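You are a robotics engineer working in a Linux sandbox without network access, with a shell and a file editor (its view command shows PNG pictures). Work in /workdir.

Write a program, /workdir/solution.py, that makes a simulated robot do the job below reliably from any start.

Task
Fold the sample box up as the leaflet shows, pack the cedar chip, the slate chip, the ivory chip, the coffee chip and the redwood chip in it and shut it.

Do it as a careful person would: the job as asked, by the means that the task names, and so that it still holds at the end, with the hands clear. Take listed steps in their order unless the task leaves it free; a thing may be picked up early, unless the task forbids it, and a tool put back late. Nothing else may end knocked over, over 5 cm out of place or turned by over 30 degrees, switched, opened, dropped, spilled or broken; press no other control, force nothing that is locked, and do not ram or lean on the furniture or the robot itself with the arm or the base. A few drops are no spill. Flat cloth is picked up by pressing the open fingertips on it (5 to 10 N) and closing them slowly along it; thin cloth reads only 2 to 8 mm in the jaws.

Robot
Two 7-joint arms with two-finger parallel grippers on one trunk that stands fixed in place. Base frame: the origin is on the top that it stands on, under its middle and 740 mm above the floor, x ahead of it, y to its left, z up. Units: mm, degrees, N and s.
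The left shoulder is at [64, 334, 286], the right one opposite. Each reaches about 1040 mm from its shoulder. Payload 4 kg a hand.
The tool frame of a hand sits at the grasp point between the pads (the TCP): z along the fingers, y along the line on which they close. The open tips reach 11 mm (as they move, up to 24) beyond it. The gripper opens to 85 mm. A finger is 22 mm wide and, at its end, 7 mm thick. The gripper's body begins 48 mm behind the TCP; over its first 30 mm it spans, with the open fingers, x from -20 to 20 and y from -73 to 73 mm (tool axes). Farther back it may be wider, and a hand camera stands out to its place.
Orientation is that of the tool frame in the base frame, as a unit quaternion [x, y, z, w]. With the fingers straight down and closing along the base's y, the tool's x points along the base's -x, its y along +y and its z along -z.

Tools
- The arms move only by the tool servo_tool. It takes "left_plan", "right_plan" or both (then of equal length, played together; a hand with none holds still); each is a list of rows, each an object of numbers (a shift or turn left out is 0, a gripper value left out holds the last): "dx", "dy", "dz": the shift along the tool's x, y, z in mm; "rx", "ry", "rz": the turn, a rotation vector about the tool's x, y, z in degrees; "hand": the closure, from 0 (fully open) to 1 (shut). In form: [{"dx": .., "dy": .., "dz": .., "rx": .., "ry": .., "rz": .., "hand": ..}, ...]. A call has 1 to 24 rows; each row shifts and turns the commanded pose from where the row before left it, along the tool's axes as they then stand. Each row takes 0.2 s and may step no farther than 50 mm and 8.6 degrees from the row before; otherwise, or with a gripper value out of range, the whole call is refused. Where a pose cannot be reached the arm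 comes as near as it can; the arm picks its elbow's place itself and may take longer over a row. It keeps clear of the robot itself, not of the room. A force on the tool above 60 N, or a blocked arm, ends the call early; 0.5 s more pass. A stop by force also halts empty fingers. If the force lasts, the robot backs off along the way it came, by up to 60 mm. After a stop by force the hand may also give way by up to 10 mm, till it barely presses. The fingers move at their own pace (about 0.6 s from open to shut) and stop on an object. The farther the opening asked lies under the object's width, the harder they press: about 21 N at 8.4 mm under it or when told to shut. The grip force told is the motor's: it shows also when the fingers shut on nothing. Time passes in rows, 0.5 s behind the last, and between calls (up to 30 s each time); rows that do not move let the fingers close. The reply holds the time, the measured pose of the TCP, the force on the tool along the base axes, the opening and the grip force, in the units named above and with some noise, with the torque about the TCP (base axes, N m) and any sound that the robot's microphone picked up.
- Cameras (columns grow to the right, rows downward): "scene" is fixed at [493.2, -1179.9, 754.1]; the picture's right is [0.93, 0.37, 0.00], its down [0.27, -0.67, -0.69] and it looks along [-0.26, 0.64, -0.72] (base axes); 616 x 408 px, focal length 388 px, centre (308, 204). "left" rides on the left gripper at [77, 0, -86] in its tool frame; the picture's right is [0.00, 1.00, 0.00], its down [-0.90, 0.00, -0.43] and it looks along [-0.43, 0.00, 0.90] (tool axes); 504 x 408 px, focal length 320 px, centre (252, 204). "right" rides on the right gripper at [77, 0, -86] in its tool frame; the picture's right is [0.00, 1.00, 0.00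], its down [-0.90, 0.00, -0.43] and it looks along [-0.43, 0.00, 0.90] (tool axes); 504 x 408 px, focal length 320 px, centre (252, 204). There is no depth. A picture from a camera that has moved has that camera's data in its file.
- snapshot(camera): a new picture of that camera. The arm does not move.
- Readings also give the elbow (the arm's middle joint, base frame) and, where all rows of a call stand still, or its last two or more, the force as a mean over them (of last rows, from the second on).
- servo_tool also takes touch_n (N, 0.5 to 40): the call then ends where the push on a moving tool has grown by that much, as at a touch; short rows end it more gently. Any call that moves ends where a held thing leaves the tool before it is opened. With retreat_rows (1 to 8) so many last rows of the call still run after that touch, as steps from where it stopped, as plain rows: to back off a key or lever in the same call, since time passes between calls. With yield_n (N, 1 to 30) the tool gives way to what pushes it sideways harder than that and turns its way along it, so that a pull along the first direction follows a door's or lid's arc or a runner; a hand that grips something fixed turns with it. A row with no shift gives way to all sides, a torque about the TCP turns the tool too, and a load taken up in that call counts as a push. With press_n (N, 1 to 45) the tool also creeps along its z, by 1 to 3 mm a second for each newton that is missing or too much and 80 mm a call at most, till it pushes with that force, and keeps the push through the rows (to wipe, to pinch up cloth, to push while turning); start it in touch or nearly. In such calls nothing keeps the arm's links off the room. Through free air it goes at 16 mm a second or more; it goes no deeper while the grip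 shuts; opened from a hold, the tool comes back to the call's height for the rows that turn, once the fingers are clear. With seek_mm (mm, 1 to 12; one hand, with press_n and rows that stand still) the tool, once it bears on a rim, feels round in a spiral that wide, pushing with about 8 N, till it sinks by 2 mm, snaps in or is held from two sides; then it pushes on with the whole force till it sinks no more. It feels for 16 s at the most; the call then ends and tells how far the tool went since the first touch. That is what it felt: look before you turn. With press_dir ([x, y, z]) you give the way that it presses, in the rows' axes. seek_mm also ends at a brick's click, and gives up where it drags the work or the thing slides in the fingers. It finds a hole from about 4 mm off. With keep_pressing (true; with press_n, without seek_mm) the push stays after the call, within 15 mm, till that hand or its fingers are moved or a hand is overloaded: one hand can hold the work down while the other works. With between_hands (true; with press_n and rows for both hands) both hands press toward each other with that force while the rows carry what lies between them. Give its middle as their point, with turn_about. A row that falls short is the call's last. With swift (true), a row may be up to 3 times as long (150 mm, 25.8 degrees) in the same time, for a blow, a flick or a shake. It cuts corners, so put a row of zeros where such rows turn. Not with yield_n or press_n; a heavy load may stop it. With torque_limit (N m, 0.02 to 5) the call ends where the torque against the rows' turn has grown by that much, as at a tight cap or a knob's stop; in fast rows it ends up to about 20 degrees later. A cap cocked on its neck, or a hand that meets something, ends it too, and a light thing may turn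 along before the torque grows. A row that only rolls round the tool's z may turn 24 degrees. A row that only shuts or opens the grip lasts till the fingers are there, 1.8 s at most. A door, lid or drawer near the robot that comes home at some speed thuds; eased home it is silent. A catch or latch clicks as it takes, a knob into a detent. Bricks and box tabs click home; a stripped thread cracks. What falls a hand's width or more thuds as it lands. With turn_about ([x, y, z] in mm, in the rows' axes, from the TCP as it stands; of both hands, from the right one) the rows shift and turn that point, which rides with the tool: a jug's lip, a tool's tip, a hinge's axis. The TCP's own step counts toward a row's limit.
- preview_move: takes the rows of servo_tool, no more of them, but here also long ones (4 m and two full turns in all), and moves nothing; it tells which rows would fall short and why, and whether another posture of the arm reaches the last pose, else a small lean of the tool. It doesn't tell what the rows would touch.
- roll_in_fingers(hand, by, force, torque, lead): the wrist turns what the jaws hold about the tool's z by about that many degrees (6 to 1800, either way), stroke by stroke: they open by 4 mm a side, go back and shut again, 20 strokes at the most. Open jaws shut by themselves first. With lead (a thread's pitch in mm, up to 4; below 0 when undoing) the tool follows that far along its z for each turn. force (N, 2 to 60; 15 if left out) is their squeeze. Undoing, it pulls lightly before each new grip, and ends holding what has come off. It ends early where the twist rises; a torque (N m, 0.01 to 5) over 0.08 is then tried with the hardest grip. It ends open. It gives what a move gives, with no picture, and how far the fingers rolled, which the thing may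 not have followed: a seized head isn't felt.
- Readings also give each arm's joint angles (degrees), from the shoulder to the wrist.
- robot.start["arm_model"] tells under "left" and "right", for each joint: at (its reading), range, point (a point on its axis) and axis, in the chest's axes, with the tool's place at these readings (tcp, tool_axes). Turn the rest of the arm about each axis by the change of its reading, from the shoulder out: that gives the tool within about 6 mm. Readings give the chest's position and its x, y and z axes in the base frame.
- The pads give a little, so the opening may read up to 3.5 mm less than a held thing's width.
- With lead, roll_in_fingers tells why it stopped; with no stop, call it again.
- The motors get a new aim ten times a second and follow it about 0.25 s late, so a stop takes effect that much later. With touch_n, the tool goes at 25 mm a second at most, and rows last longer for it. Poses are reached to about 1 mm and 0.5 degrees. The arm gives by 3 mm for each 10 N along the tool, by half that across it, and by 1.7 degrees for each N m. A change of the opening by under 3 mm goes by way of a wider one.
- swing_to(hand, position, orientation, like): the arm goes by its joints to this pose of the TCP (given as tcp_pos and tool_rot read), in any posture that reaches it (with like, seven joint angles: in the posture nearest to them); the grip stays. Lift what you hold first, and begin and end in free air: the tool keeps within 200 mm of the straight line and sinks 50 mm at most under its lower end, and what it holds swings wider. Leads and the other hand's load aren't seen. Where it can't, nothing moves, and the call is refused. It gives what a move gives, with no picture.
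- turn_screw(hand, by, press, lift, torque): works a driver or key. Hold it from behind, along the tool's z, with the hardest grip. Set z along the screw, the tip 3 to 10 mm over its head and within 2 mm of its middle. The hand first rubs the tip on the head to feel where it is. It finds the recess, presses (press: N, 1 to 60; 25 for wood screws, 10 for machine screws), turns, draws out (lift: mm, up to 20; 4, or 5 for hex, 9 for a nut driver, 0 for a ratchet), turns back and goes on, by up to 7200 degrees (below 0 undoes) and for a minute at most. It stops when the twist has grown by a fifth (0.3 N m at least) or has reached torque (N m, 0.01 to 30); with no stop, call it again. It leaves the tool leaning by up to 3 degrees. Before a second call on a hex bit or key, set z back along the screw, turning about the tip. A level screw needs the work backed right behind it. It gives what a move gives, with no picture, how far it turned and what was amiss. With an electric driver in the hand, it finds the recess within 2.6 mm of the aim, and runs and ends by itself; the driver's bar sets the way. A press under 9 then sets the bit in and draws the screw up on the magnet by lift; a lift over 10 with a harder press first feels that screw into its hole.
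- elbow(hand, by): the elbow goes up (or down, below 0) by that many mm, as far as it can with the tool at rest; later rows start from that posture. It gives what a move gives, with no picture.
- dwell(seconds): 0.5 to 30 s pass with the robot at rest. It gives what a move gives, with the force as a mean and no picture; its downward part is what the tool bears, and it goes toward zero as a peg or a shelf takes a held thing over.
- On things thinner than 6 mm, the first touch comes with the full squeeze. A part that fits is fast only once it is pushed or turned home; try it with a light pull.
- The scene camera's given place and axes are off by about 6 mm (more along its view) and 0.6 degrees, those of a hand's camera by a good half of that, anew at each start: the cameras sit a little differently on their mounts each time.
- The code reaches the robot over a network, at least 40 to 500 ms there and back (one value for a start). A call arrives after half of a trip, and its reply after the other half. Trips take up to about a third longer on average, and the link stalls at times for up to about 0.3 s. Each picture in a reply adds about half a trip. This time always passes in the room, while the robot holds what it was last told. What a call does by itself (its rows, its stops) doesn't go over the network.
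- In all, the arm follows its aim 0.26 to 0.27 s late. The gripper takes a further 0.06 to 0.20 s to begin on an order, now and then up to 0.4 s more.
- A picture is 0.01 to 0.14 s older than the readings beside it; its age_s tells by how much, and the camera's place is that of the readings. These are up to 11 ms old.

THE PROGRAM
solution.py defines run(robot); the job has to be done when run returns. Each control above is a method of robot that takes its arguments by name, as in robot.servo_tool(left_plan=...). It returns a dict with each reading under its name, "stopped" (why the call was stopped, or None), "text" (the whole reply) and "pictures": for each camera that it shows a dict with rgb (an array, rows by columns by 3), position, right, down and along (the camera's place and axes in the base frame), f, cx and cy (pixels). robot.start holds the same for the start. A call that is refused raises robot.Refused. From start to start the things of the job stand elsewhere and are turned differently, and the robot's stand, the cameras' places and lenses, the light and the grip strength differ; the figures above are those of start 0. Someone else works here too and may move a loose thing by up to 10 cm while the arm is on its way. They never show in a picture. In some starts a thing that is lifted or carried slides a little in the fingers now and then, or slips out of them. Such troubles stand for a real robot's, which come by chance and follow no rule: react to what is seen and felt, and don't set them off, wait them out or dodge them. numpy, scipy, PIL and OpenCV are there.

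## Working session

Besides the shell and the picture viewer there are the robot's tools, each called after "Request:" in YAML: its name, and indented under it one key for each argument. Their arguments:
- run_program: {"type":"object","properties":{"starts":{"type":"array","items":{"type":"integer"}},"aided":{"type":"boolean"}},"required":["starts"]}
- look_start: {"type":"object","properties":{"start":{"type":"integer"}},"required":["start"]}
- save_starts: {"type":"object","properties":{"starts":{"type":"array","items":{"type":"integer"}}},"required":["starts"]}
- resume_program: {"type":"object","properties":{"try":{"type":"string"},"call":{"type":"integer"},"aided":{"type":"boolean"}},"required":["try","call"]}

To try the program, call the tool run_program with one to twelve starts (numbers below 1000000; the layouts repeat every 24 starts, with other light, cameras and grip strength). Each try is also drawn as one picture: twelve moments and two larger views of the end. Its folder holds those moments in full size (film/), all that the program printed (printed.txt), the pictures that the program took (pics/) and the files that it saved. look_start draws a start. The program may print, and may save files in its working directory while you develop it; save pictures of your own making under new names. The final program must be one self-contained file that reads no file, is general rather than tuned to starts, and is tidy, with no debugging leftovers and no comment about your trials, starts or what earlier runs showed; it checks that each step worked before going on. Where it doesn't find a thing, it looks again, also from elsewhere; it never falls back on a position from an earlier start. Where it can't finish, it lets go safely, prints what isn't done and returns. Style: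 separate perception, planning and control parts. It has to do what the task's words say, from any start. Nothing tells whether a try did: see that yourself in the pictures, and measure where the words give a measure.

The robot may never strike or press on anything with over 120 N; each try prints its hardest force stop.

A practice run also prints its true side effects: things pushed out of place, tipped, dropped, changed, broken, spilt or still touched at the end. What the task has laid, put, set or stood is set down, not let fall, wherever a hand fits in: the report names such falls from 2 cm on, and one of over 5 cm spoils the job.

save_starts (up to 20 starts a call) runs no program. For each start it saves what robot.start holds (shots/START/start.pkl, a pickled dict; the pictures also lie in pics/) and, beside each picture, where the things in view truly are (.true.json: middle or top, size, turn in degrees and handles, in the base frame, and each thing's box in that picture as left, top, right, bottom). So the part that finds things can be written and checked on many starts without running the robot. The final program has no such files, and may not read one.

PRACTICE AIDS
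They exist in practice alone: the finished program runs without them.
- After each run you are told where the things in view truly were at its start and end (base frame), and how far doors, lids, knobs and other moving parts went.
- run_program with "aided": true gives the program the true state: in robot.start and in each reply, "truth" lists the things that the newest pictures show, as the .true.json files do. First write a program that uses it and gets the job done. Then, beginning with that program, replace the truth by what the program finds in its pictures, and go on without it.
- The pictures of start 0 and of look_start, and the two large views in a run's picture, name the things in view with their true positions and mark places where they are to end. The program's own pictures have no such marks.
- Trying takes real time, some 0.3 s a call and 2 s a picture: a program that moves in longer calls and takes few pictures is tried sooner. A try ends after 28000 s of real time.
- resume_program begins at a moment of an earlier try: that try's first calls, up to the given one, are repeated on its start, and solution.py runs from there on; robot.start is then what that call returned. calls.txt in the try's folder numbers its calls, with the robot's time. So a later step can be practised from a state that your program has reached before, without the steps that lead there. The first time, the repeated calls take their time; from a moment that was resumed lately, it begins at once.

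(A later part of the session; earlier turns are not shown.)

Request:
run_program:
  starts: [1008,1009,1010,1011,1012,1013,1014,1015,1016,1017,1018,1019]

```text
start 1008: the program ran to its end; ended at 1662 s after 720 calls; force stops 0; side effects: none; picture: runs/100_start1008/film.png
truly, at the start (base frame, mm): sample box middle [282.0, -526.0, 2.0], turned -162.0 degrees; cedar chip middle [75.0, -124.0, 10.0], turned 112.0 degrees; sample box inside top [282.0, -528.0, 3.0], turned -162.0 degrees; slate chip middle [378.0, -194.0, 10.0], turned -7.0 degrees; ivory chip middle [256.0, -277.0, 10.0], turned -79.0 degrees; coffee chip middle [243.0, -176.0, 10.0], turned 18.0 degrees; redwood chip middle [136.0, -235.0, 10.0], turned 88.0 degrees; sample box left back ear middle [444.0, -590.0, 2.0], turned to 0.0 degrees (shut 90.0, open 0.0); sample box left side middle [411.0, -485.0, 2.0], turned to 0.0 degrees (shut 90.0, open 0.0); green t-shirt middle [242.0, 54.0, 41.0], its own corners (two of the hem, then the upper outer ends) [[378.0, 10.0, 2.0], [242.0, 36.0, 1.0], [328.0, 131.0, 3.0], [312.0, -25.0, 1.0]], the middle of its top edge [102.0, 63.0, 9.0], 13% lying open; sample box left lid wing middle [468.0, -697.0, 2.0], turned to 0.0 degrees (shut 90.0, open 0.0); sample box left front ear middle [376.0, -378.0, 2.0], turned to -0.0 degrees (shut 90.0, open 0.0); sample box back wall middle [316.0, -632.0, 2.0], turned to -0.0 degrees (shut 90.0, open 0.0); sample box lid middle [348.0, -732.0, 2.0], turned to -0.0 degrees (shut 90.0, open 0.0); sample box front wall middle [248.0, -421.0, 2.0], turned to -0.0 degrees (shut 90.0, open 0.0); sample box wall top middle [239.0, -395.0, 2.0], turned to -0.0 degrees (shut 90.0,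 open 0.0)
truly, at the end (base frame, mm): sample box inside top [288.0, -275.0, 3.0], turned -83.0 degrees; sample box lid middle [291.0, -274.0, 47.0], turned to 91.3 degrees (shut 90.0, open 0.0); sample box wall top middle [203.0, -285.0, 50.0], turned to 82.2 degrees (shut 90.0, open 0.0); sample box inner wall middle [207.0, -284.0, 27.0], turned to 96.9 degrees (shut 90.0, open 0.0); sample box lid flap middle [212.0, -284.0, 25.0], turned to 96.0 degrees (shut 90.0, open 0.0); sample box front wall middle [200.0, -285.0, 26.0], turned to 89.5 degrees (shut 90.0, open 0.0); sample box back wall middle [372.0, -265.0, 26.0], turned to 90.5 degrees (shut 90.0, open 0.0); sample box left side middle [273.0, -164.0, 26.0], turned to 89.8 degrees (shut 90.0, open 0.0); leaflet middle [-59.0, -645.0, 133.0], turned 89.0 degrees; sample box right lid wing middle [301.0, -382.0, 28.0], turned to 87.7 degrees (shut 90.0, open 0.0); sample box right side middle [299.0, -386.0, 26.0], turned to 89.5 degrees (shut 90.0, open 0.0); brass center boss middle [82.0, -1150.0, 10.0], turned -90.0 degrees; west letter tile middle [167.0, -1150.0, 10.0], turned -100.0 degrees; green t-shirt middle [242.0, 54.0, 41.0], its own corners (two of the hem, then the upper outer ends) [[378.0, 10.0, 2.0], [242.0, 36.0, 1.0], [328.0, 131.0, 3.0], [312.0, -25.0, 1.0]], the middle of its top edge [102.0, 63.0, 9.0], 13% lying open
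truly, parts that move: sample box left back ear turns from 90 (shut) to 0 (open) degrees: 0 at the start, -54.7 to 147.6 on the way, 90 at the end; sample box left side turns from 90 (shut) to 0 (open) degrees: 0 at the start, 0 to 153.5 on the way, 89.8 at the end; sample box left lid wing turns from 90 (shut) to 0 (open) degrees: 0 at the start, 0 to 104.4 on the way, 87.8 at the end; sample box left front ear turns from 90 (shut) to 0 (open) degrees: -0 at the start, -54.8 to 146.2 on the way, 89.6 at the end; sample box back wall turns from 90 (shut) to 0 (open) degrees: -0 at the start, -2.4 to 90.5 on the way, 90.5 at the end; sample box lid turns from 90 (shut) to 0 (open) degrees: -0 at the start, -2.2 to 91.3 on the way, 91.3 at the end; sample box front wall turns from 90 (shut) to 0 (open) degrees: -0 at the start, -0 to 90.6 on the way, 89.5 at the end; sample box wall top turns from 90 (shut) to 0 (open) degrees: -0 at the start, -0 to 97.7 on the way, 82.2 at the end
Trying a chip again: the chip is not to be seen where it was

start 1009: the program ran to its end; ended at 1844 s after 797 calls; force stops 0; side effects: none; picture: runs/100_start1009/film.png
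truly, at the start (base frame, mm): sample box middle [275.0, -756.0, 2.0], turned 161.0 degrees; cedar chip middle [368.0, -376.0, 10.0], turned -52.0 degrees; sample box inside top [274.0, -758.0, 3.0], turned 161.0 degrees; slate chip middle [316.0, -260.0, 10.0], turned 137.0 degrees; ivory chip middle [189.0, -441.0, 10.0], turned -157.0 degrees; coffee chip middle [156.0, -239.0, 10.0], turned 83.0 degrees; redwood chip middle [153.0, -333.0, 10.0], turned -178.0 degrees; leaflet middle [-64.0, -649.0, 133.0], turned 72.0 degrees; sample box right side middle [147.0, -711.0, 2.0], turned to 0.0 degrees (shut 90.0, open 0.0); sample box right front ear middle [184.0, -605.0, 2.0], turned to 0.0 degrees (shut 90.0, open 0.0); sample box right back ear middle [110.0, -815.0, 2.0], turned to 0.0 degrees (shut 90.0, open 0.0); green t-shirt middle [242.0, -46.0, 41.0], its own corners (two of the hem, then the upper outer ends) [[378.0, -90.0, 2.0], [242.0, -65.0, 1.0], [328.0, 31.0, 3.0], [312.0, -125.0, 1.0]], the middle of its top edge [102.0, -37.0, 9.0], 13% lying open; sample box right lid wing middle [84.0, -922.0, 2.0], turned to 0.0 degrees (shut 90.0, open 0.0); sample box front wall middle [311.0, -652.0, 2.0], turned to -0.0 degrees (shut 90.0, open 0.0); sample box back wall middle [238.0, -861.0, 2.0], turned to 0.0 degrees (shut 90.0, open 0.0); sample box wall top middle [320.0, -626.0, 2.0], turned to -0.0 degrees (shut 90.0, open 0.0)
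truly, at the end (base frame, mm): sample box middle [328.0, -469.0, 2.0], turned 61.0 degrees; sample box inside top [327.0, -468.0, 3.0], turned 61.0 degrees; slate chip middle [292.0, -452.0, 13.0], turned 60.0 degrees; ivory chip middle [363.0, -430.0, 13.0], turned -121.0 degrees; coffee chip middle [361.0, -429.0, 32.0], turned -119.0 degrees; sample box lid middle [324.0, -467.0, 48.0], turned to 90.3 degrees (shut 90.0, open 0.0); sample box wall top middle [401.0, -510.0, 50.0], turned to 81.3 degrees (shut 90.0, open 0.0); sample box lid flap middle [393.0, -505.0, 28.0], turned to 96.2 degrees (shut 90.0, open 0.0); sample box inner wall middle [398.0, -508.0, 27.0], turned to 97.7 degrees (shut 90.0, open 0.0); sample box front wall middle [404.0, -511.0, 26.0], turned to 89.5 degrees (shut 90.0, open 0.0); sample box left lid wing middle [274.0, -562.0, 30.0], turned to 87.8 degrees (shut 90.0, open 0.0); sample box back wall middle [253.0, -427.0, 26.0], turned to 90.5 degrees (shut 90.0, open 0.0); sample box left side middle [274.0, -566.0, 26.0], turned to 89.8 degrees (shut 90.0, open 0.0); sample box right lid wing middle [379.0, -374.0, 30.0], turned to 87.8 degrees (shut 90.0, open 0.0); sample box left back ear middle [214.0, -502.0, 26.0], turned to 90.0 degrees (shut 90.0, open 0.0); sample box right side middle [382.0, -372.0, 26.0], turned to 89.8 degrees (shut 90.0, open 0.0)
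truly, parts that move: sample box right side turns from 90 (shut) to 0 (open) degrees: 0 at the start, 0 to 146.5 on the way, 89.8 at the end; sample box right front ear turns from 90 (shut) to 0 (open) degrees: 0 at the start, -27.9 to 146.3 on the way, 89.6 at the end; sample box right back ear turns from 90 (shut) to 0 (open) degrees: 0 at the start, -27.9 to 147.9 on the way, 90 at the end; sample box right lid wing turns from 90 (shut) to 0 (open) degrees: 0 at the start, 0 to 104.2 on the way, 87.8 at the end; sample box front wall turns from 90 (shut) to 0 (open) degrees: -0 at the start, -0 to 89.8 on the way, 89.5 at the end; sample box back wall turns from 90 (shut) to 0 (open) degrees: 0 at the start, -2.5 to 90.5 on the way, 90.5 at the end; sample box wall top turns from 90 (shut) to 0 (open) degrees: -0 at the start, -0 to 97.8 on the way, 81.3 at the end; sample box inner wall turns from 90 (shut) to 0 (open) degrees: 0 at the start, 0 to 106.8 on the way, 97.7 at the end
Looking from elsewhere: the right hand cannot get out of the way
Looking from elsewhere: the right hand cannot get out of the way
Trying the inner wall again: the move of the left hand ended early: out of reach
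Trying a chip again: the chip is not to be seen where it was

start 1010: the program ran to its end; ended at 1605 s after 695 calls; force stops 0; side effects: none; picture: runs/100_start1010/film.png
truly, at the start (base frame, mm): sample box middle [285.0, -547.0, 2.0], turned -179.0 degrees; cedar chip middle [235.0, -258.0, 10.0], turned -21.0 degrees; sample box inside top [285.0, -548.0, 3.0], turned -179.0 degrees; slate chip middle [335.0, -249.0, 10.0], turned -178.0 degrees; ivory chip middle [273.0, -144.0, 10.0], turned 155.0 degrees; coffee chip middle [152.0, -151.0, 10.0], turned -4.0 degrees; redwood chip middle [144.0, -254.0, 10.0], turned -98.0 degrees; sample box front wall middle [282.0, -436.0, 2.0], turned to -0.0 degrees (shut 90.0, open 0.0); sample box wall top middle [282.0, -408.0, 2.0], turned to -0.0 degrees (shut 90.0, open 0.0); sample box inner wall middle [281.0, -382.0, 2.0], turned to -0.0 degrees (shut 90.0, open 0.0); sample box left front ear middle [418.0, -431.0, 2.0], turned to -0.0 degrees (shut 90.0, open 0.0); sample box left side middle [420.0, -544.0, 2.0], turned to 0.0 degrees (shut 90.0, open 0.0); sample box right front ear middle [147.0, -437.0, 2.0], turned to -0.0 degrees (shut 90.0, open 0.0); sample box back wall middle [287.0, -657.0, 2.0], turned to -0.0 degrees (shut 90.0, open 0.0); sample box right side middle [149.0, -549.0, 2.0], turned to 0.0 degrees (shut 90.0, open 0.0); sample box left back ear middle [422.0, -654.0, 2.0], turned to 0.0 degrees (shut 90.0, open 0.0)
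truly, at the end (base frame, mm): sample box inside top [306.0, -239.0, 3.0], turned -61.0 degrees; sample box lid middle [309.0, -238.0, 48.0], turned to 90.3 degrees (shut 90.0, open 0.0); sample box wall top middle [232.0, -281.0, 50.0], turned to 81.8 degrees (shut 90.0, open 0.0); sample box lid flap middle [239.0, -276.0, 28.0], turned to 94.3 degrees (shut 90.0, open 0.0); sample box inner wall middle [235.0, -279.0, 27.0], turned to 97.3 degrees (shut 90.0, open 0.0); sample box front wall middle [229.0, -282.0, 26.0], turned to 89.5 degrees (shut 90.0, open 0.0); sample box back wall middle [380.0, -198.0, 26.0], turned to 90.5 degrees (shut 90.0, open 0.0); sample box left side middle [251.0, -142.0, 26.0], turned to 89.7 degrees (shut 90.0, open 0.0); sample box right lid wing middle [358.0, -334.0, 30.0], turned to 87.8 degrees (shut 90.0, open 0.0); sample box right side middle [359.0, -338.0, 26.0], turned to 89.9 degrees (shut 90.0, open 0.0); leaflet middle [-96.0, -612.0, 133.0], turned 87.0 degrees; green t-shirt middle [242.0, 54.0, 41.0], its own corners (two of the hem, then the upper outer ends) [[378.0, 10.0, 2.0], [242.0, 35.0, 1.0], [328.0, 131.0, 3.0], [312.0, -25.0, 1.0]], the middle of its top edge [102.0, 63.0, 9.0], 13% lying open; brass center boss middle [82.0, -1150.0, 10.0], turned -90.0 degrees; west letter tile middle [167.0, -1150.0, 10.0], turned -100.0 degrees; north letter tile middle [257.0, -1150.0, 10.0], turned 102.0 degrees
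truly, parts that move: sample box front wall turns from 90 (shut) to 0 (open) degrees: -0 at the start, -0 to 89.9 on the way, 89.5 at the end; sample box wall top turns from 90 (shut) to 0 (open) degrees: -0 at the start, -0 to 97.9 on the way, 81.8 at the end; sample box inner wall turns from 90 (shut) to 0 (open) degrees: -0 at the start, -0 to 107.1 on the way, 97.3 at the end; sample box left front ear turns from 90 (shut) to 0 (open) degrees: -0 at the start, -51.6 to 143.8 on the way, 89.6 at the end; sample box left side turns from 90 (shut) to 0 (open) degrees: 0 at the start, 0 to 152.6 on the way, 89.7 at the end; sample box right front ear turns from 90 (shut) to 0 (open) degrees: -0 at the start, -50 to 153.1 on the way, 89.6 at the end; sample box back wall turns from 90 (shut) to 0 (open) degrees: -0 at the start, -2.4 to 90.5 on the way, 90.5 at the end; sample box right side turns from 90 (shut) to 0 (open) degrees: 0 at the start, 0 to 152.1 on the way, 89.9 at the end
Trying the right side again: the finger slipped off the edge
Trying a chip again: the chip is not to be seen where it was

start 1011: the program ran to its end; ended at 1460 s after 645 calls; force stops 0; side effects: none; picture: runs/100_start1011/film.png
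truly, at the start (base frame, mm): sample box middle [289.0, -526.0, 2.0], turned -165.0 degrees; cedar chip middle [304.0, -269.0, 10.0], turned 113.0 degrees; sample box inside top [290.0, -528.0, 3.0], turned -165.0 degrees; slate chip middle [390.0, -124.0, 10.0], turned 46.0 degrees; ivory chip middle [224.0, -144.0, 10.0], turned 160.0 degrees; coffee chip middle [31.0, -172.0, 10.0], turned 56.0 degrees; redwood chip middle [185.0, -259.0, 10.0], turned 61.0 degrees; sample box left back ear middle [448.0, -599.0, 2.0], turned to 0.0 degrees (shut 90.0, open 0.0); sample box left lid wing middle [466.0, -707.0, 2.0], turned to 0.0 degrees (shut 90.0, open 0.0); green t-shirt middle [242.0, 54.0, 41.0], its own corners (two of the hem, then the upper outer ends) [[378.0, 10.0, 2.0], [242.0, 36.0, 1.0], [328.0, 131.0, 3.0], [312.0, -25.0, 1.0]], the middle of its top edge [102.0, 63.0, 9.0], 13% lying open; sample box back wall middle [317.0, -633.0, 2.0], turned to -0.0 degrees (shut 90.0, open 0.0); sample box lid middle [344.0, -735.0, 2.0], turned to -0.0 degrees (shut 90.0, open 0.0); sample box left side middle [420.0, -492.0, 2.0], turned to 0.0 degrees (shut 90.0, open 0.0); sample box lid flap middle [369.0, -833.0, 2.0], turned to 0.0 degrees (shut 90.0, open 0.0); sample box right lid wing middle [223.0, -770.0, 2.0], turned to 0.0 degrees (shut 90.0, open 0.0); sample box right back ear middle [186.0, -667.0, 2.0], turned to 0.0 degrees (shut 90.0, open 0.0)
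truly, at the end (base frame, mm): sample box inside top [334.0, -256.0, 3.0], turned -84.0 degrees; sample box lid middle [337.0, -256.0, 49.0], turned to 90.1 degrees (shut 90.0, open 0.0); sample box wall top middle [249.0, -265.0, 50.0], turned to 81.0 degrees (shut 90.0, open 0.0); sample box lid flap middle [257.0, -265.0, 28.0], turned to 93.4 degrees (shut 90.0, open 0.0); sample box inner wall middle [253.0, -265.0, 27.0], turned to 98.1 degrees (shut 90.0, open 0.0); sample box front wall middle [246.0, -266.0, 26.0], turned to 89.5 degrees (shut 90.0, open 0.0); sample box left lid wing middle [322.0, -149.0, 30.0], turned to 87.8 degrees (shut 90.0, open 0.0); sample box back wall middle [418.0, -247.0, 26.0], turned to 90.5 degrees (shut 90.0, open 0.0); sample box left side middle [320.0, -145.0, 26.0], turned to 89.7 degrees (shut 90.0, open 0.0); sample box right lid wing middle [346.0, -363.0, 30.0], turned to 87.8 degrees (shut 90.0, open 0.0); sample box right side middle [344.0, -367.0, 26.0], turned to 89.9 degrees (shut 90.0, open 0.0); green t-shirt middle [242.0, 54.0, 41.0], its own corners (two of the hem, then the upper outer ends) [[378.0, 10.0, 2.0], [242.0, 36.0, 1.0], [328.0, 131.0, 3.0], [312.0, -25.0, 1.0]], the middle of its top edge [102.0, 63.0, 9.0], 13% lying open
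truly, parts that move: sample box left back ear turns from 90 (shut) to 0 (open) degrees: 0 at the start, -44 to 147.2 on the way, 90 at the end; sample box left lid wing turns from 90 (shut) to 0 (open) degrees: 0 at the start, 0 to 104.5 on the way, 87.8 at the end; sample box back wall turns from 90 (shut) to 0 (open) degrees: -0 at the start, -2.4 to 90.5 on the way, 90.5 at the end; sample box lid turns from 90 (shut) to 0 (open) degrees: -0 at the start, -1.7 to 90.1 on the way, 90.1 at the end; sample box left side turns from 90 (shut) to 0 (open) degrees: 0 at the start, 0 to 150.5 on the way, 89.7 at the end; sample box lid flap turns from 90 (shut) to 0 (open) degrees: 0 at the start, 0 to 156.7 on the way, 93.4 at the end; sample box right lid wing turns from 90 (shut) to 0 (open) degrees: 0 at the start, 0 to 107.5 on the way, 87.8 at the end; sample box right back ear turns from 90 (shut) to 0 (open) degrees: 0 at the start, -53.1 to 146.3 on the way, 90 at the end
Trying the left side again: the finger slipped off the edge

start 1012: the program did not end by itself; ended at 209 s after 83 calls; force stops 0; side effects: none; picture: runs/100_start1012/film.png
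truly, at the start (base frame, mm): sample box middle [141.0, 637.0, 2.0], turned 155.0 degrees; cedar chip middle [166.0, 257.0, 10.0], turned -173.0 degrees; sample box inside top [140.0, 636.0, 3.0], turned 155.0 degrees; slate chip middle [284.0, 256.0, 10.0], turned -13.0 degrees; ivory chip middle [44.0, 221.0, 10.0], turned -70.0 degrees; coffee chip middle [376.0, 313.0, 10.0], turned -179.0 degrees; redwood chip middle [287.0, 351.0, 10.0], turned -73.0 degrees; leaflet middle [480.0, 654.0, 133.0], turned -81.0 degrees; sample box left side middle [264.0, 580.0, 2.0], turned to 0.0 degrees (shut 90.0, open 0.0); green t-shirt middle [158.0, 46.0, 41.0], its own corners (two of the hem, then the upper outer ends) [[22.0, 90.0, 2.0], [158.0, 64.0, 1.0], [72.0, -31.0, 3.0], [88.0, 125.0, 1.0]], the middle of its top edge [298.0, 37.0, 9.0], 13% lying open; sample box left front ear middle [311.0, 682.0, 2.0], turned to -0.0 degrees (shut 90.0, open 0.0); sample box left back ear middle [217.0, 480.0, 2.0], turned to 0.0 degrees (shut 90.0, open 0.0); sample box front wall middle [188.0, 738.0, 2.0], turned to -0.0 degrees (shut 90.0, open 0.0); sample box wall top middle [199.0, 762.0, 2.0], turned to -0.0 degrees (shut 90.0, open 0.0); sample box left lid wing middle [162.0, 385.0, 2.0], turned to 0.0 degrees (shut 90.0, open 0.0); sample box inner wall middle [211.0, 787.0, 2.0], turned to -0.0 degrees (shut 90.0, open 0.0)
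truly, at the end (base frame, mm): sample box middle [150.0, 637.0, 2.0], turned 156.0 degrees; cedar chip middle [166.0, 257.0, 10.0], turned -173.0 degrees; sample box inside top [149.0, 635.0, 3.0], turned 156.0 degrees; slate chip middle [284.0, 256.0, 10.0], turned -13.0 degrees; ivory chip middle [44.0, 221.0, 10.0], turned -70.0 degrees; redwood chip middle [287.0, 351.0, 10.0], turned -73.0 degrees; sample box left side middle [274.0, 582.0, 2.0], turned to 0.4 degrees (shut 90.0, open 0.0); sample box back wall middle [105.0, 535.0, 2.0], turned to 0.0 degrees (shut 90.0, open 0.0); sample box left back ear middle [229.0, 481.0, 2.0], turned to 0.5 degrees (shut 90.0, open 0.0); sample box front wall middle [195.0, 738.0, 2.0], turned to 0.1 degrees (shut 90.0, open 0.0); sample box right side middle [48.0, 682.0, 26.0], turned to 89.2 degrees (shut 90.0, open 0.0); sample box wall top middle [206.0, 763.0, 2.0], turned to -0.0 degrees (shut 90.0, open 0.0); sample box left front ear middle [319.0, 685.0, 2.0], turned to 0.3 degrees (shut 90.0, open 0.0); sample box right back ear middle [-5.0, 587.0, 25.0], turned to -21.6 degrees (shut 90.0, open 0.0); sample box inner wall middle [217.0, 788.0, 2.0], turned to -0.0 degrees (shut 90.0, open 0.0); sample box right front ear middle [82.0, 787.0, 25.0], turned to -21.6 degrees (shut 90.0, open 0.0)
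truly, parts that move: sample box left side turns from 90 (shut) to 0 (open) degrees: 0 at the start, 0 to 0.4 on the way, 0.4 at the end; sample box left front ear turns from 90 (shut) to 0 (open) degrees: -0 at the start, -0 to 0.3 on the way, 0.3 at the end; sample box left back ear turns from 90 (shut) to 0 (open) degrees: 0 at the start, 0 to 0.5 on the way, 0.5 at the end; sample box front wall turns from 90 (shut) to 0 (open) degrees: -0 at the start, -0 to 0.4 on the way, 0.1 at the end; sample box wall top turns from 90 (shut) to 0 (open) degrees: -0 at the start, -0 to -0 on the way, -0 at the end; sample box left lid wing turns from 90 (shut) to 0 (open) degrees: 0 at the start, 0 to 0 on the way, 0 at the end; sample box inner wall turns from 90 (shut) to 0 (open) degrees: -0 at the start, -0 to -0 on the way, -0 at the end; sample box right side turns from 90 (shut) to 0 (open) degrees: 0 at the start, 0 to 150.5 on the way, 89.2 at the end
Looking from elsewhere: the left hand cannot get out of the way
Looking from elsewhere: the left hand cannot get out of the way

start 1013: the program ran to its end; ended at 1504 s after 684 calls; force stops 0; side effects: none; picture: runs/100_start1013/film.png
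truly, at the start (base frame, mm): sample box middle [239.0, -503.0, 2.0], turned 173.0 degrees; cedar chip middle [328.0, -184.0, 10.0], turned 175.0 degrees; sample box inside top [239.0, -505.0, 3.0], turned 173.0 degrees; slate chip middle [313.0, -76.0, 10.0], turned -138.0 degrees; ivory chip middle [167.0, -237.0, 10.0], turned -156.0 degrees; coffee chip middle [74.0, -126.0, 10.0], turned 117.0 degrees; redwood chip middle [181.0, -86.0, 10.0], turned -46.0 degrees; sample box left side middle [374.0, -519.0, 2.0], turned to 0.0 degrees (shut 90.0, open 0.0); sample box left front ear middle [387.0, -407.0, 2.0], turned to -0.0 degrees (shut 90.0, open 0.0); sample box left back ear middle [361.0, -628.0, 2.0], turned to 0.0 degrees (shut 90.0, open 0.0); sample box front wall middle [252.0, -393.0, 2.0], turned to -0.0 degrees (shut 90.0, open 0.0); sample box wall top middle [255.0, -366.0, 2.0], turned to -0.0 degrees (shut 90.0, open 0.0); sample box inner wall middle [258.0, -339.0, 2.0], turned to -0.0 degrees (shut 90.0, open 0.0); sample box back wall middle [227.0, -613.0, 2.0], turned to -0.0 degrees (shut 90.0, open 0.0); green t-shirt middle [192.0, 104.0, 41.0], its own corners (two of the hem, then the upper outer ends) [[328.0, 60.0, 2.0], [192.0, 86.0, 1.0], [278.0, 181.0, 3.0], [262.0, 25.0, 1.0]], the middle of its top edge [52.0, 113.0, 9.0], 13% lying open; sample box left lid wing middle [339.0, -736.0, 2.0], turned to 0.0 degrees (shut 90.0, open 0.0)
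truly, at the end (base frame, mm): sample box inside top [298.0, -246.0, 3.0], turned -89.0 degrees; sample box lid middle [301.0, -246.0, 48.0], turned to 90.3 degrees (shut 90.0, open 0.0); sample box wall top middle [213.0, -247.0, 50.0], turned to 84.7 degrees (shut 90.0, open 0.0); sample box lid flap middle [220.0, -247.0, 28.0], turned to 90.7 degrees (shut 90.0, open 0.0); sample box inner wall middle [217.0, -247.0, 27.0], turned to 94.5 degrees (shut 90.0, open 0.0); sample box front wall middle [210.0, -247.0, 26.0], turned to 89.4 degrees (shut 90.0, open 0.0); sample box left lid wing middle [297.0, -138.0, 30.0], turned to 87.8 degrees (shut 90.0, open 0.0); sample box back wall middle [383.0, -245.0, 26.0], turned to 90.5 degrees (shut 90.0, open 0.0); sample box left side middle [295.0, -134.0, 26.0], turned to 89.6 degrees (shut 90.0, open 0.0); sample box right lid wing middle [300.0, -354.0, 30.0], turned to 87.8 degrees (shut 90.0, open 0.0); sample box right side middle [298.0, -358.0, 26.0], turned to 89.7 degrees (shut 90.0, open 0.0); leaflet middle [-128.0, -525.0, 133.0], turned 81.0 degrees; green t-shirt middle [192.0, 104.0, 41.0], its own corners (two of the hem, then the upper outer ends) [[328.0, 60.0, 2.0], [192.0, 86.0, 1.0], [278.0, 181.0, 3.0], [262.0, 25.0, 1.0]], the middle of its top edge [52.0, 113.0, 9.0], 13% lying open
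truly, parts that move: sample box left side turns from 90 (shut) to 0 (open) degrees: 0 at the start, 0 to 152.9 on the way, 89.6 at the end; sample box left front ear turns from 90 (shut) to 0 (open) degrees: -0 at the start, -52.9 to 144.7 on the way, 89.6 at the end; sample box left back ear turns from 90 (shut) to 0 (open) degrees: 0 at the start, -52.8 to 145.4 on the way, 86.2 at the end; sample box front wall turns from 90 (shut) to 0 (open) degrees: -0 at the start, -0 to 90.6 on the way, 89.4 at the end; sample box wall top turns from 90 (shut) to 0 (open) degrees: -0 at the start, -0 to 98.1 on the way, 84.7 at the end; sample box inner wall turns from 90 (shut) to 0 (open) degrees: -0 at the start, -0 to 109.3 on the way, 94.5 at the end; sample box back wall turns from 90 (shut) to 0 (open) degrees: -0 at the start, -2.4 to 90.5 on the way, 90.5 at the end; sample box left lid wing turns from 90 (shut) to 0 (open) degrees: 0 at the start, 0 to 104.6 on the way, 87.8 at the end
Looking from elsewhere: the right hand cannot get out of the way
Trying the lid again: the flap does not go in
Trying the lid again: the flap does not go in
Trying the lid again: the flap does not go in

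start 1014: the program ran to its end; ended at 1492 s after 649 calls; force stops 0; side effects: none; picture: runs/100_start1014/film.png
truly, at the start (base frame, mm): sample box middle [204.0, -469.0, 2.0], turned 179.0 degrees; cedar chip middle [364.0, -170.0, 10.0], turned 81.0 degrees; slate chip middle [360.0, -3.0, 10.0], turned -80.0 degrees; ivory chip middle [244.0, -188.0, 10.0], turned 138.0 degrees; coffee chip middle [167.0, -73.0, 10.0], turned 65.0 degrees; redwood chip middle [103.0, -168.0, 10.0], turned 35.0 degrees; sample box left back ear middle [338.0, -581.0, 2.0], turned to 0.0 degrees (shut 90.0, open 0.0); sample box left side middle [340.0, -470.0, 2.0], turned to 0.0 degrees (shut 90.0, open 0.0); sample box left lid wing middle [327.0, -690.0, 2.0], turned to 0.0 degrees (shut 90.0, open 0.0); sample box back wall middle [203.0, -580.0, 2.0], turned to -0.0 degrees (shut 90.0, open 0.0); sample box lid middle [202.0, -685.0, 2.0], turned to 0.0 degrees (shut 90.0, open 0.0); sample box left front ear middle [341.0, -358.0, 2.0], turned to -0.0 degrees (shut 90.0, open 0.0); sample box lid flap middle [200.0, -786.0, 2.0], turned to 0.0 degrees (shut 90.0, open 0.0); sample box front wall middle [206.0, -358.0, 2.0], turned to -0.0 degrees (shut 90.0, open 0.0); sample box wall top middle [206.0, -331.0, 2.0], turned to -0.0 degrees (shut 90.0, open 0.0); green t-shirt middle [242.0, 154.0, 41.0], its own corners (two of the hem, then the upper outer ends) [[378.0, 110.0, 2.0], [242.0, 136.0, 1.0], [328.0, 231.0, 3.0], [312.0, 75.0, 1.0]], the middle of its top edge [102.0, 163.0, 9.0], 13% lying open
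truly, at the end (base frame, mm): sample box middle [323.0, -217.0, 2.0], turned -40.0 degrees; sample box inside top [324.0, -216.0, 3.0], turned -40.0 degrees; sample box lid middle [326.0, -214.0, 48.0], turned to 90.8 degrees (shut 90.0, open 0.0); sample box wall top middle [269.0, -281.0, 50.0], turned to 80.1 degrees (shut 90.0, open 0.0); sample box lid flap middle [274.0, -275.0, 26.0], turned to 93.7 degrees (shut 90.0, open 0.0); sample box inner wall middle [271.0, -278.0, 27.0], turned to 98.9 degrees (shut 90.0, open 0.0); sample box front wall middle [267.0, -284.0, 26.0], turned to 89.5 degrees (shut 90.0, open 0.0); sample box left lid wing middle [242.0, -147.0, 29.0], turned to 87.8 degrees (shut 90.0, open 0.0); sample box back wall middle [378.0, -151.0, 26.0], turned to 90.5 degrees (shut 90.0, open 0.0); sample box right lid wing middle [406.0, -286.0, 29.0], turned to 87.7 degrees (shut 90.0, open 0.0); sample box left side middle [237.0, -146.0, 26.0], turned to 89.8 degrees (shut 90.0, open 0.0); sample box right side middle [408.0, -290.0, 26.0], turned to 89.4 degrees (shut 90.0, open 0.0)
truly, parts that move: sample box left back ear turns from 90 (shut) to 0 (open) degrees: 0 at the start, -51.5 to 144.6 on the way, 90 at the end; sample box left side turns from 90 (shut) to 0 (open) degrees: 0 at the start, 0 to 152.6 on the way, 89.8 at the end; sample box left lid wing turns from 90 (shut) to 0 (open) degrees: 0 at the start, 0 to 107.9 on the way, 87.8 at the end; sample box back wall turns from 90 (shut) to 0 (open) degrees: -0 at the start, -2.3 to 90.5 on the way, 90.5 at the end; sample box lid turns from 90 (shut) to 0 (open) degrees: 0 at the start, -1.8 to 90.8 on the way, 90.8 at the end; sample box left front ear turns from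 90 (shut) to 0 (open) degrees: -0 at the start, -51.6 to 146.1 on the way, 89.6 at the end; sample box lid flap turns from 90 (shut) to 0 (open) degrees: 0 at the start, 0 to 157.1 on the way, 93.7 at the end; sample box front wall turns from 90 (shut) to 0 (open) degrees: -0 at the start, -0 to 90.2 on the way, 89.5 at the end
Trying a chip again: the chip is not to be seen where it was

start 1015: the program ran to its end; ended at 1595 s after 682 calls; force stops 0; side effects: none; picture: runs/100_start1015/film.png
truly, at the start (base frame, mm): sample box middle [201.0, -491.0, 2.0], turned 180.0 degrees; cedar chip middle [202.0, -180.0, 10.0], turned -119.0 degrees; sample box inside top [201.0, -492.0, 3.0], turned 180.0 degrees; slate chip middle [118.0, -212.0, 10.0], turned 4.0 degrees; coffee chip middle [327.0, -200.0, 10.0], turned -105.0 degrees; sample box left back ear middle [336.0, -602.0, 2.0], turned to 0.0 degrees (shut 90.0, open 0.0); sample box left side middle [337.0, -492.0, 2.0], turned to 0.0 degrees (shut 90.0, open 0.0); sample box left lid wing middle [325.0, -711.0, 2.0], turned to 0.0 degrees (shut 90.0, open 0.0); sample box left front ear middle [338.0, -379.0, 2.0], turned to -0.0 degrees (shut 90.0, open 0.0); sample box back wall middle [200.0, -602.0, 2.0], turned to -0.0 degrees (shut 90.0, open 0.0); sample box lid middle [199.0, -707.0, 2.0], turned to 0.0 degrees (shut 90.0, open 0.0); sample box front wall middle [202.0, -380.0, 2.0], turned to -0.0 degrees (shut 90.0, open 0.0); sample box wall top middle [202.0, -353.0, 2.0], turned to -0.0 degrees (shut 90.0, open 0.0); green t-shirt middle [192.0, 104.0, 41.0], its own corners (two of the hem, then the upper outer ends) [[328.0, 60.0, 2.0], [192.0, 86.0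, 1.0], [278.0, 181.0, 3.0], [262.0, 25.0, 1.0]], the middle of its top edge [52.0, 113.0, 9.0], 13% lying open; sample box inner wall middle [203.0, -326.0, 2.0], turned to -0.0 degrees (shut 90.0, open 0.0); sample box lid flap middle [198.0, -808.0, 2.0], turned to 0.0 degrees (shut 90.0, open 0.0)
truly, at the end (base frame, mm): sample box inside top [269.0, -235.0, 3.0], turned -59.0 degrees; sample box lid middle [271.0, -233.0, 49.0], turned to 90.1 degrees (shut 90.0, open 0.0); sample box wall top middle [195.0, -278.0, 50.0], turned to 80.2 degrees (shut 90.0, open 0.0); sample box lid flap middle [202.0, -274.0, 28.0], turned to 93.5 degrees (shut 90.0, open 0.0); sample box inner wall middle [199.0, -276.0, 27.0], turned to 98.9 degrees (shut 90.0, open 0.0); sample box front wall middle [192.0, -280.0, 26.0], turned to 89.5 degrees (shut 90.0, open 0.0); sample box right lid wing middle [323.0, -328.0, 30.0], turned to 87.8 degrees (shut 90.0, open 0.0); sample box left lid wing middle [214.0, -142.0, 30.0], turned to 87.8 degrees (shut 90.0, open 0.0); sample box back wall middle [342.0, -192.0, 26.0], turned to 90.5 degrees (shut 90.0, open 0.0); sample box right side middle [324.0, -332.0, 26.0], turned to 89.6 degrees (shut 90.0, open 0.0); sample box left side middle [210.0, -139.0, 26.0], turned to 89.6 degrees (shut 90.0, open 0.0); green t-shirt middle [192.0, 104.0, 41.0], its own corners (two of the hem, then the upper outer ends) [[328.0, 60.0, 2.0], [192.0, 86.0, 1.0], [278.0, 181.0, 3.0], [262.0, 25.0, 1.0]], the middle of its top edge [52.0, 113.0, 9.0], 13% lying open
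truly, parts that move: sample box left back ear turns from 90 (shut) to 0 (open) degrees: 0 at the start, -51.1 to 152.2 on the way, 90 at the end; sample box left side turns from 90 (shut) to 0 (open) degrees: 0 at the start, 0 to 152.4 on the way, 89.6 at the end; sample box left lid wing turns from 90 (shut) to 0 (open) degrees: 0 at the start, 0 to 104 on the way, 87.8 at the end; sample box left front ear turns from 90 (shut) to 0 (open) degrees: -0 at the start, -51.1 to 145.7 on the way, 89.6 at the end; sample box back wall turns from 90 (shut) to 0 (open) degrees: -0 at the start, -2.5 to 90.5 on the way, 90.5 at the end; sample box lid turns from 90 (shut) to 0 (open) degrees: 0 at the start, -1.2 to 90.1 on the way, 90.1 at the end; sample box front wall turns from 90 (shut) to 0 (open) degrees: -0 at the start, -0 to 90.4 on the way, 89.5 at the end; sample box wall top turns from 90 (shut) to 0 (open) degrees: -0 at the start, -0 to 98.2 on the way, 80.2 at the end
Trying a chip again: the chip is not to be seen where it was
Trying a chip again: the chip is not to be seen where it was

start 1016: the program ran to its end; ended at 1448 s after 682 calls; force stops 0; side effects: none; picture: runs/100_start1016/film.png
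truly, at the start (base frame, mm): sample box middle [198.0, -501.0, 2.0], turned -177.0 degrees; cedar chip middle [219.0, -113.0, 10.0], turned 79.0 degrees; sample box inside top [198.0, -503.0, 3.0], turned -177.0 degrees; slate chip middle [337.0, -223.0, 10.0], turned 142.0 degrees; ivory chip middle [236.0, -247.0, 10.0], turned 103.0 degrees; coffee chip middle [70.0, -91.0, 10.0], turned 115.0 degrees; redwood chip middle [34.0, -206.0, 10.0], turned -101.0 degrees; sample box left back ear middle [339.0, -604.0, 2.0], turned to 0.0 degrees (shut 90.0, open 0.0); sample box left side middle [333.0, -494.0, 2.0], turned to 0.0 degrees (shut 90.0, open 0.0); sample box left lid wing middle [335.0, -714.0, 2.0], turned to 0.0 degrees (shut 90.0, open 0.0); sample box back wall middle [204.0, -612.0, 2.0], turned to -0.0 degrees (shut 90.0, open 0.0); sample box lid middle [209.0, -717.0, 2.0], turned to 0.0 degrees (shut 90.0, open 0.0); sample box left front ear middle [327.0, -382.0, 2.0], turned to -0.0 degrees (shut 90.0, open 0.0); green t-shirt middle [192.0, 104.0, 41.0], its own corners (two of the hem, then the upper outer ends) [[328.0, 60.0, 2.0], [192.0, 86.0, 1.0], [278.0, 181.0, 3.0], [262.0, 25.0, 1.0]], the middle of its top edge [52.0, 113.0, 9.0], 13% lying open; sample box front wall middle [192.0, -391.0, 2.0], turned to -0.0 degrees (shut 90.0, open 0.0); sample box lid flap middle [215.0, -818.0, 2.0], turned to 0.0 degrees (shut 90.0, open 0.0)
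truly, at the end (base frame, mm): sample box inside top [271.0, -177.0, 3.0], turned -39.0 degrees; sample box lid middle [273.0, -175.0, 48.0], turned to 90.5 degrees (shut 90.0, open 0.0); leaflet middle [-141.0, -566.0, 133.0], turned 89.0 degrees; sample box wall top middle [218.0, -244.0, 50.0], turned to 80.1 degrees (shut 90.0, open 0.0); sample box lid flap middle [223.0, -237.0, 27.0], turned to 94.3 degrees (shut 90.0, open 0.0); sample box inner wall middle [220.0, -241.0, 27.0], turned to 98.9 degrees (shut 90.0, open 0.0); sample box front wall middle [215.0, -246.0, 26.0], turned to 89.5 degrees (shut 90.0, open 0.0); sample box left lid wing middle [187.0, -110.0, 30.0], turned to 87.8 degrees (shut 90.0, open 0.0); sample box back wall middle [324.0, -111.0, 26.0], turned to 90.5 degrees (shut 90.0, open 0.0); sample box right lid wing middle [355.0, -245.0, 30.0], turned to 87.8 degrees (shut 90.0, open 0.0); sample box left side middle [183.0, -109.0, 26.0], turned to 89.7 degrees (shut 90.0, open 0.0); sample box right side middle [357.0, -248.0, 26.0], turned to 89.9 degrees (shut 90.0, open 0.0); green t-shirt middle [192.0, 104.0, 41.0], its own corners (two of the hem, then the upper outer ends) [[328.0, 60.0, 2.0], [192.0, 86.0, 1.0], [278.0, 181.0, 3.0], [262.0, 25.0, 1.0]], the middle of its top edge [52.0, 113.0, 9.0], 13% lying open; brass center boss middle [32.0, -1100.0, 10.0], turned -90.0 degrees
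truly, parts that move: sample box left back ear turns from 90 (shut) to 0 (open) degrees: 0 at the start, -44.7 to 152.3 on the way, 90 at the end; sample box left side turns from 90 (shut) to 0 (open) degrees: 0 at the start, 0 to 150.7 on the way, 89.7 at the end; sample box left lid wing turns from 90 (shut) to 0 (open) degrees: 0 at the start, 0 to 102.9 on the way, 87.8 at the end; sample box back wall turns from 90 (shut) to 0 (open) degrees: -0 at the start, -2.2 to 90.5 on the way, 90.5 at the end; sample box lid turns from 90 (shut) to 0 (open) degrees: 0 at the start, -2.1 to 90.5 on the way, 90.5 at the end; sample box left front ear turns from 90 (shut) to 0 (open) degrees: -0 at the start, -44.7 to 145.9 on the way, 89.6 at the end; sample box front wall turns from 90 (shut) to 0 (open) degrees: -0 at the start, -0 to 89.9 on the way, 89.5 at the end; sample box lid flap turns from 90 (shut) to 0 (open) degrees: 0 at the start, 0 to 158.1 on the way, 94.3 at the end
Trying a chip again: the chip is not to be seen where it was
Trying a chip again: the fingers did not get the chip

start 1017: the program ran to its end; ended at 1437 s after 630 calls; force stops 0; side effects: none; picture: runs/100_start1017/film.png
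truly, at the start (base frame, mm): sample box middle [271.0, -547.0, 2.0], turned 163.0 degrees; cedar chip middle [398.0, -181.0, 10.0], turned -129.0 degrees; sample box inside top [271.0, -548.0, 3.0], turned 163.0 degrees; slate chip middle [97.0, -204.0, 10.0], turned -25.0 degrees; ivory chip middle [371.0, -291.0, 10.0], turned 32.0 degrees; coffee chip middle [284.0, -180.0, 10.0], turned -166.0 degrees; redwood chip middle [192.0, -137.0, 10.0], turned -117.0 degrees; green t-shirt middle [242.0, 54.0, 41.0], its own corners (two of the hem, then the upper outer ends) [[378.0, 10.0, 2.0], [242.0, 35.0, 1.0], [328.0, 131.0, 3.0], [312.0, -25.0, 1.0]], the middle of its top edge [102.0, 63.0, 9.0], 13% lying open; sample box left side middle [401.0, -586.0, 2.0], turned to 0.0 degrees (shut 90.0, open 0.0); sample box left back ear middle [369.0, -691.0, 2.0], turned to 0.0 degrees (shut 90.0, open 0.0); sample box left front ear middle [433.0, -478.0, 2.0], turned to -0.0 degrees (shut 90.0, open 0.0); sample box back wall middle [239.0, -653.0, 2.0], turned to -0.0 degrees (shut 90.0, open 0.0); sample box left lid wing middle [328.0, -793.0, 2.0], turned to 0.0 degrees (shut 90.0, open 0.0); sample box front wall middle [303.0, -441.0, 2.0], turned to -0.0 degrees (shut 90.0, open 0.0); sample box wall top middle [311.0, -415.0, 2.0], turned to -0.0 degrees (shut 90.0, open 0.0); sample box lid middle [208.0, -754.0, 2.0], turned to 0.0 degrees (shut 90.0, open 0.0)
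truly, at the end (base frame, mm): sample box inside top [332.0, -257.0, 3.0], turned -78.0 degrees; leaflet middle [-64.0, -650.0, 133.0], turned 92.0 degrees; sample box lid middle [334.0, -257.0, 48.0], turned to 90.6 degrees (shut 90.0, open 0.0); sample box wall top middle [248.0, -275.0, 50.0], turned to 80.8 degrees (shut 90.0, open 0.0); sample box lid flap middle [256.0, -273.0, 27.0], turned to 94.1 degrees (shut 90.0, open 0.0); sample box inner wall middle [252.0, -274.0, 27.0], turned to 98.3 degrees (shut 90.0, open 0.0); sample box front wall middle [245.0, -276.0, 26.0], turned to 89.5 degrees (shut 90.0, open 0.0); sample box back wall middle [414.0, -240.0, 26.0], turned to 90.5 degrees (shut 90.0, open 0.0); sample box left side middle [307.0, -148.0, 26.0], turned to 89.8 degrees (shut 90.0, open 0.0); sample box right lid wing middle [354.0, -362.0, 29.0], turned to 87.8 degrees (shut 90.0, open 0.0); sample box right side middle [353.0, -367.0, 26.0], turned to 89.9 degrees (shut 90.0, open 0.0); green t-shirt middle [242.0, 54.0, 41.0], its own corners (two of the hem, then the upper outer ends) [[378.0, 10.0, 2.0], [242.0, 35.0, 1.0], [328.0, 131.0, 3.0], [312.0, -25.0, 1.0]], the middle of its top edge [102.0, 63.0, 9.0], 13% lying open
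truly, parts that move: sample box left side turns from 90 (shut) to 0 (open) degrees: 0 at the start, 0 to 148.7 on the way, 89.8 at the end; sample box left back ear turns from 90 (shut) to 0 (open) degrees: 0 at the start, -36.7 to 149.7 on the way, 90 at the end; sample box left front ear turns from 90 (shut) to 0 (open) degrees: -0 at the start, -36.7 to 143.7 on the way, 89.6 at the end; sample box back wall turns from 90 (shut) to 0 (open) degrees: -0 at the start, -2.5 to 90.5 on the way, 90.5 at the end; sample box left lid wing turns from 90 (shut) to 0 (open) degrees: 0 at the start, 0 to 104.7 on the way, 87.7 at the end; sample box front wall turns from 90 (shut) to 0 (open) degrees: -0 at the start, -0 to 90 on the way, 89.5 at the end; sample box wall top turns from 90 (shut) to 0 (open) degrees: -0 at the start, -0 to 97.4 on the way, 80.8 at the end; sample box lid turns from 90 (shut) to 0 (open) degrees: 0 at the start, -2.3 to 90.6 on the way, 90.6 at the end
Trying a chip again: the chip is not to be seen where it was

start 1018: the program ran to its end; ended at 1713 s after 769 calls; force stops 0; side effects: none; picture: runs/100_start1018/film.png
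truly, at the start (base frame, mm): sample box middle [207.0, -497.0, 2.0], turned -169.0 degrees; cedar chip middle [214.0, -222.0, 10.0], turned 60.0 degrees; sample box inside top [207.0, -499.0, 3.0], turned -169.0 degrees; slate chip middle [334.0, -216.0, 10.0], turned -110.0 degrees; ivory chip middle [301.0, -40.0, 10.0], turned -85.0 degrees; coffee chip middle [103.0, -129.0, 10.0], turned -49.0 degrees; green t-shirt middle [192.0, 104.0, 41.0], its own corners (two of the hem, then the upper outer ends) [[328.0, 60.0, 2.0], [192.0, 86.0, 1.0], [278.0, 181.0, 3.0], [262.0, 25.0, 1.0]], the middle of its top edge [52.0, 113.0, 9.0], 13% lying open; sample box left lid wing middle [372.0, -688.0, 2.0], turned to 0.0 degrees (shut 90.0, open 0.0); sample box left back ear middle [361.0, -579.0, 2.0], turned to 0.0 degrees (shut 90.0, open 0.0); sample box left side middle [340.0, -471.0, 2.0], turned to 0.0 degrees (shut 90.0, open 0.0); sample box lid middle [248.0, -709.0, 2.0], turned to 0.0 degrees (shut 90.0, open 0.0); sample box back wall middle [228.0, -606.0, 2.0], turned to -0.0 degrees (shut 90.0, open 0.0); sample box lid flap middle [268.0, -808.0, 2.0], turned to 0.0 degrees (shut 90.0, open 0.0); sample box left front ear middle [318.0, -361.0, 2.0], turned to -0.0 degrees (shut 90.0, open 0.0)
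truly, at the end (base frame, mm): sample box inside top [271.0, -227.0, 3.0], turned -71.0 degrees; sample box lid middle [273.0, -226.0, 48.0], turned to 90.5 degrees (shut 90.0, open 0.0); sample box wall top middle [190.0, -255.0, 50.0], turned to 80.3 degrees (shut 90.0, open 0.0); sample box lid flap middle [199.0, -252.0, 27.0], turned to 95.7 degrees (shut 90.0, open 0.0); sample box inner wall middle [194.0, -254.0, 27.0], turned to 98.7 degrees (shut 90.0, open 0.0); sample box front wall middle [187.0, -256.0, 26.0], turned to 89.5 degrees (shut 90.0, open 0.0); sample box left lid wing middle [235.0, -126.0, 29.0], turned to 87.8 degrees (shut 90.0, open 0.0); sample box left side middle [232.0, -122.0, 26.0], turned to 89.7 degrees (shut 90.0, open 0.0); sample box back wall middle [351.0, -199.0, 26.0], turned to 90.5 degrees (shut 90.0, open 0.0); sample box right lid wing middle [306.0, -329.0, 29.0], turned to 87.8 degrees (shut 90.0, open 0.0); sample box right side middle [306.0, -333.0, 26.0], turned to 89.6 degrees (shut 90.0, open 0.0); north letter tile middle [207.0, -1100.0, 10.0], turned 102.0 degrees; west letter tile middle [117.0, -1100.0, 10.0], turned -100.0 degrees; brass center boss middle [32.0, -1100.0, 10.0], turned -90.0 degrees; green t-shirt middle [192.0, 104.0, 41.0], its own corners (two of the hem, then the upper outer ends) [[328.0, 60.0, 2.0], [192.0, 86.0, 1.0], [278.0, 181.0, 3.0], [262.0, 25.0, 1.0]], the middle of its top edge [52.0, 113.0, 9.0], 13% lying open; orange compass point middle [199.0, -1180.0, 10.0], turned -87.0 degrees
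truly, parts that move: sample box left lid wing turns from 90 (shut) to 0 (open) degrees: 0 at the start, 0 to 104.3 on the way, 87.8 at the end; sample box left back ear turns from 90 (shut) to 0 (open) degrees: 0 at the start, -60.1 to 149.5 on the way, 88.4 at the end; sample box left side turns from 90 (shut) to 0 (open) degrees: 0 at the start, 0 to 155.1 on the way, 89.7 at the end; sample box lid turns from 90 (shut) to 0 (open) degrees: 0 at the start, -2.7 to 90.5 on the way, 90.5 at the end; sample box back wall turns from 90 (shut) to 0 (open) degrees: -0 at the start, -2.5 to 90.5 on the way, 90.5 at the end; sample box lid flap turns from 90 (shut) to 0 (open) degrees: 0 at the start, 0 to 160.3 on the way, 95.7 at the end; sample box left front ear turns from 90 (shut) to 0 (open) degrees: -0 at the start, -60.1 to 143.6 on the way, 89.6 at the end; sample box right lid wing turns from 90 (shut) to 0 (open) degrees: 0 at the start, 0 to 103.8 on the way, 87.8 at the end
Trying the right side again: the finger slipped off the edge
Trying the right side again: the finger slipped off the edge
Trying a chip again: the chip is not to be seen where it was

start 1019: the program ran to its end; ended at 1544 s after 709 calls; force stops 0; side effects: none; picture: runs/100_start1019/film.png
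truly, at the start (base frame, mm): sample box middle [159.0, -533.0, 2.0], turned 162.0 degrees; cedar chip middle [269.0, -209.0, 10.0], turned -76.0 degrees; sample box inside top [159.0, -535.0, 3.0], turned 162.0 degrees; slate chip middle [262.0, -65.0, 10.0], turned 85.0 degrees; ivory chip middle [170.0, -206.0, 10.0], turned 107.0 degrees; coffee chip middle [99.0, -120.0, 10.0], turned 122.0 degrees; redwood chip middle [67.0, -229.0, 10.0], turned 33.0 degrees; green t-shirt middle [192.0, 104.0, 41.0], its own corners (two of the hem, then the upper outer ends) [[328.0, 60.0, 2.0], [192.0, 86.0, 1.0], [278.0, 181.0, 3.0], [262.0, 25.0, 1.0]], the middle of its top edge [52.0, 113.0, 9.0], 13% lying open; sample box left side middle [289.0, -574.0, 2.0], turned to 0.0 degrees (shut 90.0, open 0.0); sample box left front ear middle [322.0, -467.0, 2.0], turned to -0.0 degrees (shut 90.0, open 0.0); sample box left back ear middle [255.0, -679.0, 2.0], turned to 0.0 degrees (shut 90.0, open 0.0); sample box front wall middle [193.0, -428.0, 2.0], turned to -0.0 degrees (shut 90.0, open 0.0); sample box wall top middle [201.0, -402.0, 2.0], turned to -0.0 degrees (shut 90.0, open 0.0); sample box inner wall middle [209.0, -376.0, 2.0], turned to -0.0 degrees (shut 90.0, open 0.0); sample box back wall middle [126.0, -639.0, 2.0], turned to -0.0 degrees (shut 90.0, open 0.0); sample box left lid wing middle [213.0, -780.0, 2.0], turned to 0.0 degrees (shut 90.0, open 0.0)
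truly, at the end (base frame, mm): sample box inside top [269.0, -183.0, 3.0], turned -58.0 degrees; sample box lid middle [272.0, -182.0, 49.0], turned to 90.2 degrees (shut 90.0, open 0.0); sample box wall top middle [197.0, -229.0, 50.0], turned to 80.7 degrees (shut 90.0, open 0.0); sample box lid flap middle [204.0, -224.0, 28.0], turned to 94.3 degrees (shut 90.0, open 0.0); sample box inner wall middle [201.0, -227.0, 27.0], turned to 98.3 degrees (shut 90.0, open 0.0); sample box front wall middle [195.0, -231.0, 26.0], turned to 89.5 degrees (shut 90.0, open 0.0); sample box left lid wing middle [212.0, -92.0, 30.0], turned to 87.8 degrees (shut 90.0, open 0.0); sample box back wall middle [341.0, -138.0, 26.0], turned to 90.5 degrees (shut 90.0, open 0.0); sample box right lid wing middle [327.0, -275.0, 30.0], turned to 87.8 degrees (shut 90.0, open 0.0); sample box left side middle [208.0, -90.0, 26.0], turned to 89.6 degrees (shut 90.0, open 0.0); sample box right side middle [328.0, -279.0, 26.0], turned to 89.8 degrees (shut 90.0, open 0.0); leaflet middle [-138.0, -396.0, 133.0], turned 87.0 degrees; green t-shirt middle [192.0, 104.0, 41.0], its own corners (two of the hem, then the upper outer ends) [[328.0, 60.0, 2.0], [192.0, 86.0, 1.0], [278.0, 181.0, 3.0], [262.0, 25.0, 1.0]], the middle of its top edge [52.0, 113.0, 9.0], 13% lying open
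truly, parts that move: sample box left side turns from 90 (shut) to 0 (open) degrees: 0 at the start, 0 to 151.9 on the way, 89.6 at the end; sample box left front ear turns from 90 (shut) to 0 (open) degrees: -0 at the start, -49.1 to 142.9 on the way, 89.6 at the end; sample box left back ear turns from 90 (shut) to 0 (open) degrees: 0 at the start, -49.1 to 148.1 on the way, 90 at the end; sample box front wall turns from 90 (shut) to 0 (open) degrees: -0 at the start, -0 to 89.8 on the way, 89.5 at the end; sample box wall top turns from 90 (shut) to 0 (open) degrees: -0 at the start, -0 to 97.8 on the way, 80.7 at the end; sample box inner wall turns from 90 (shut) to 0 (open) degrees: -0 at the start, -0 to 108.6 on the way, 98.3 at the end; sample box back wall turns from 90 (shut) to 0 (open) degrees: -0 at the start, -2.6 to 90.5 on the way, 90.5 at the end; sample box left lid wing turns from 90 (shut) to 0 (open) degrees: 0 at the start, 0 to 104.1 on the way, 87.8 at the end
Trying the left side again: the finger slipped off the edge
Trying the back wall again: it stands at 15 degrees
Trying a chip again: the chip is not to be seen where it was
```

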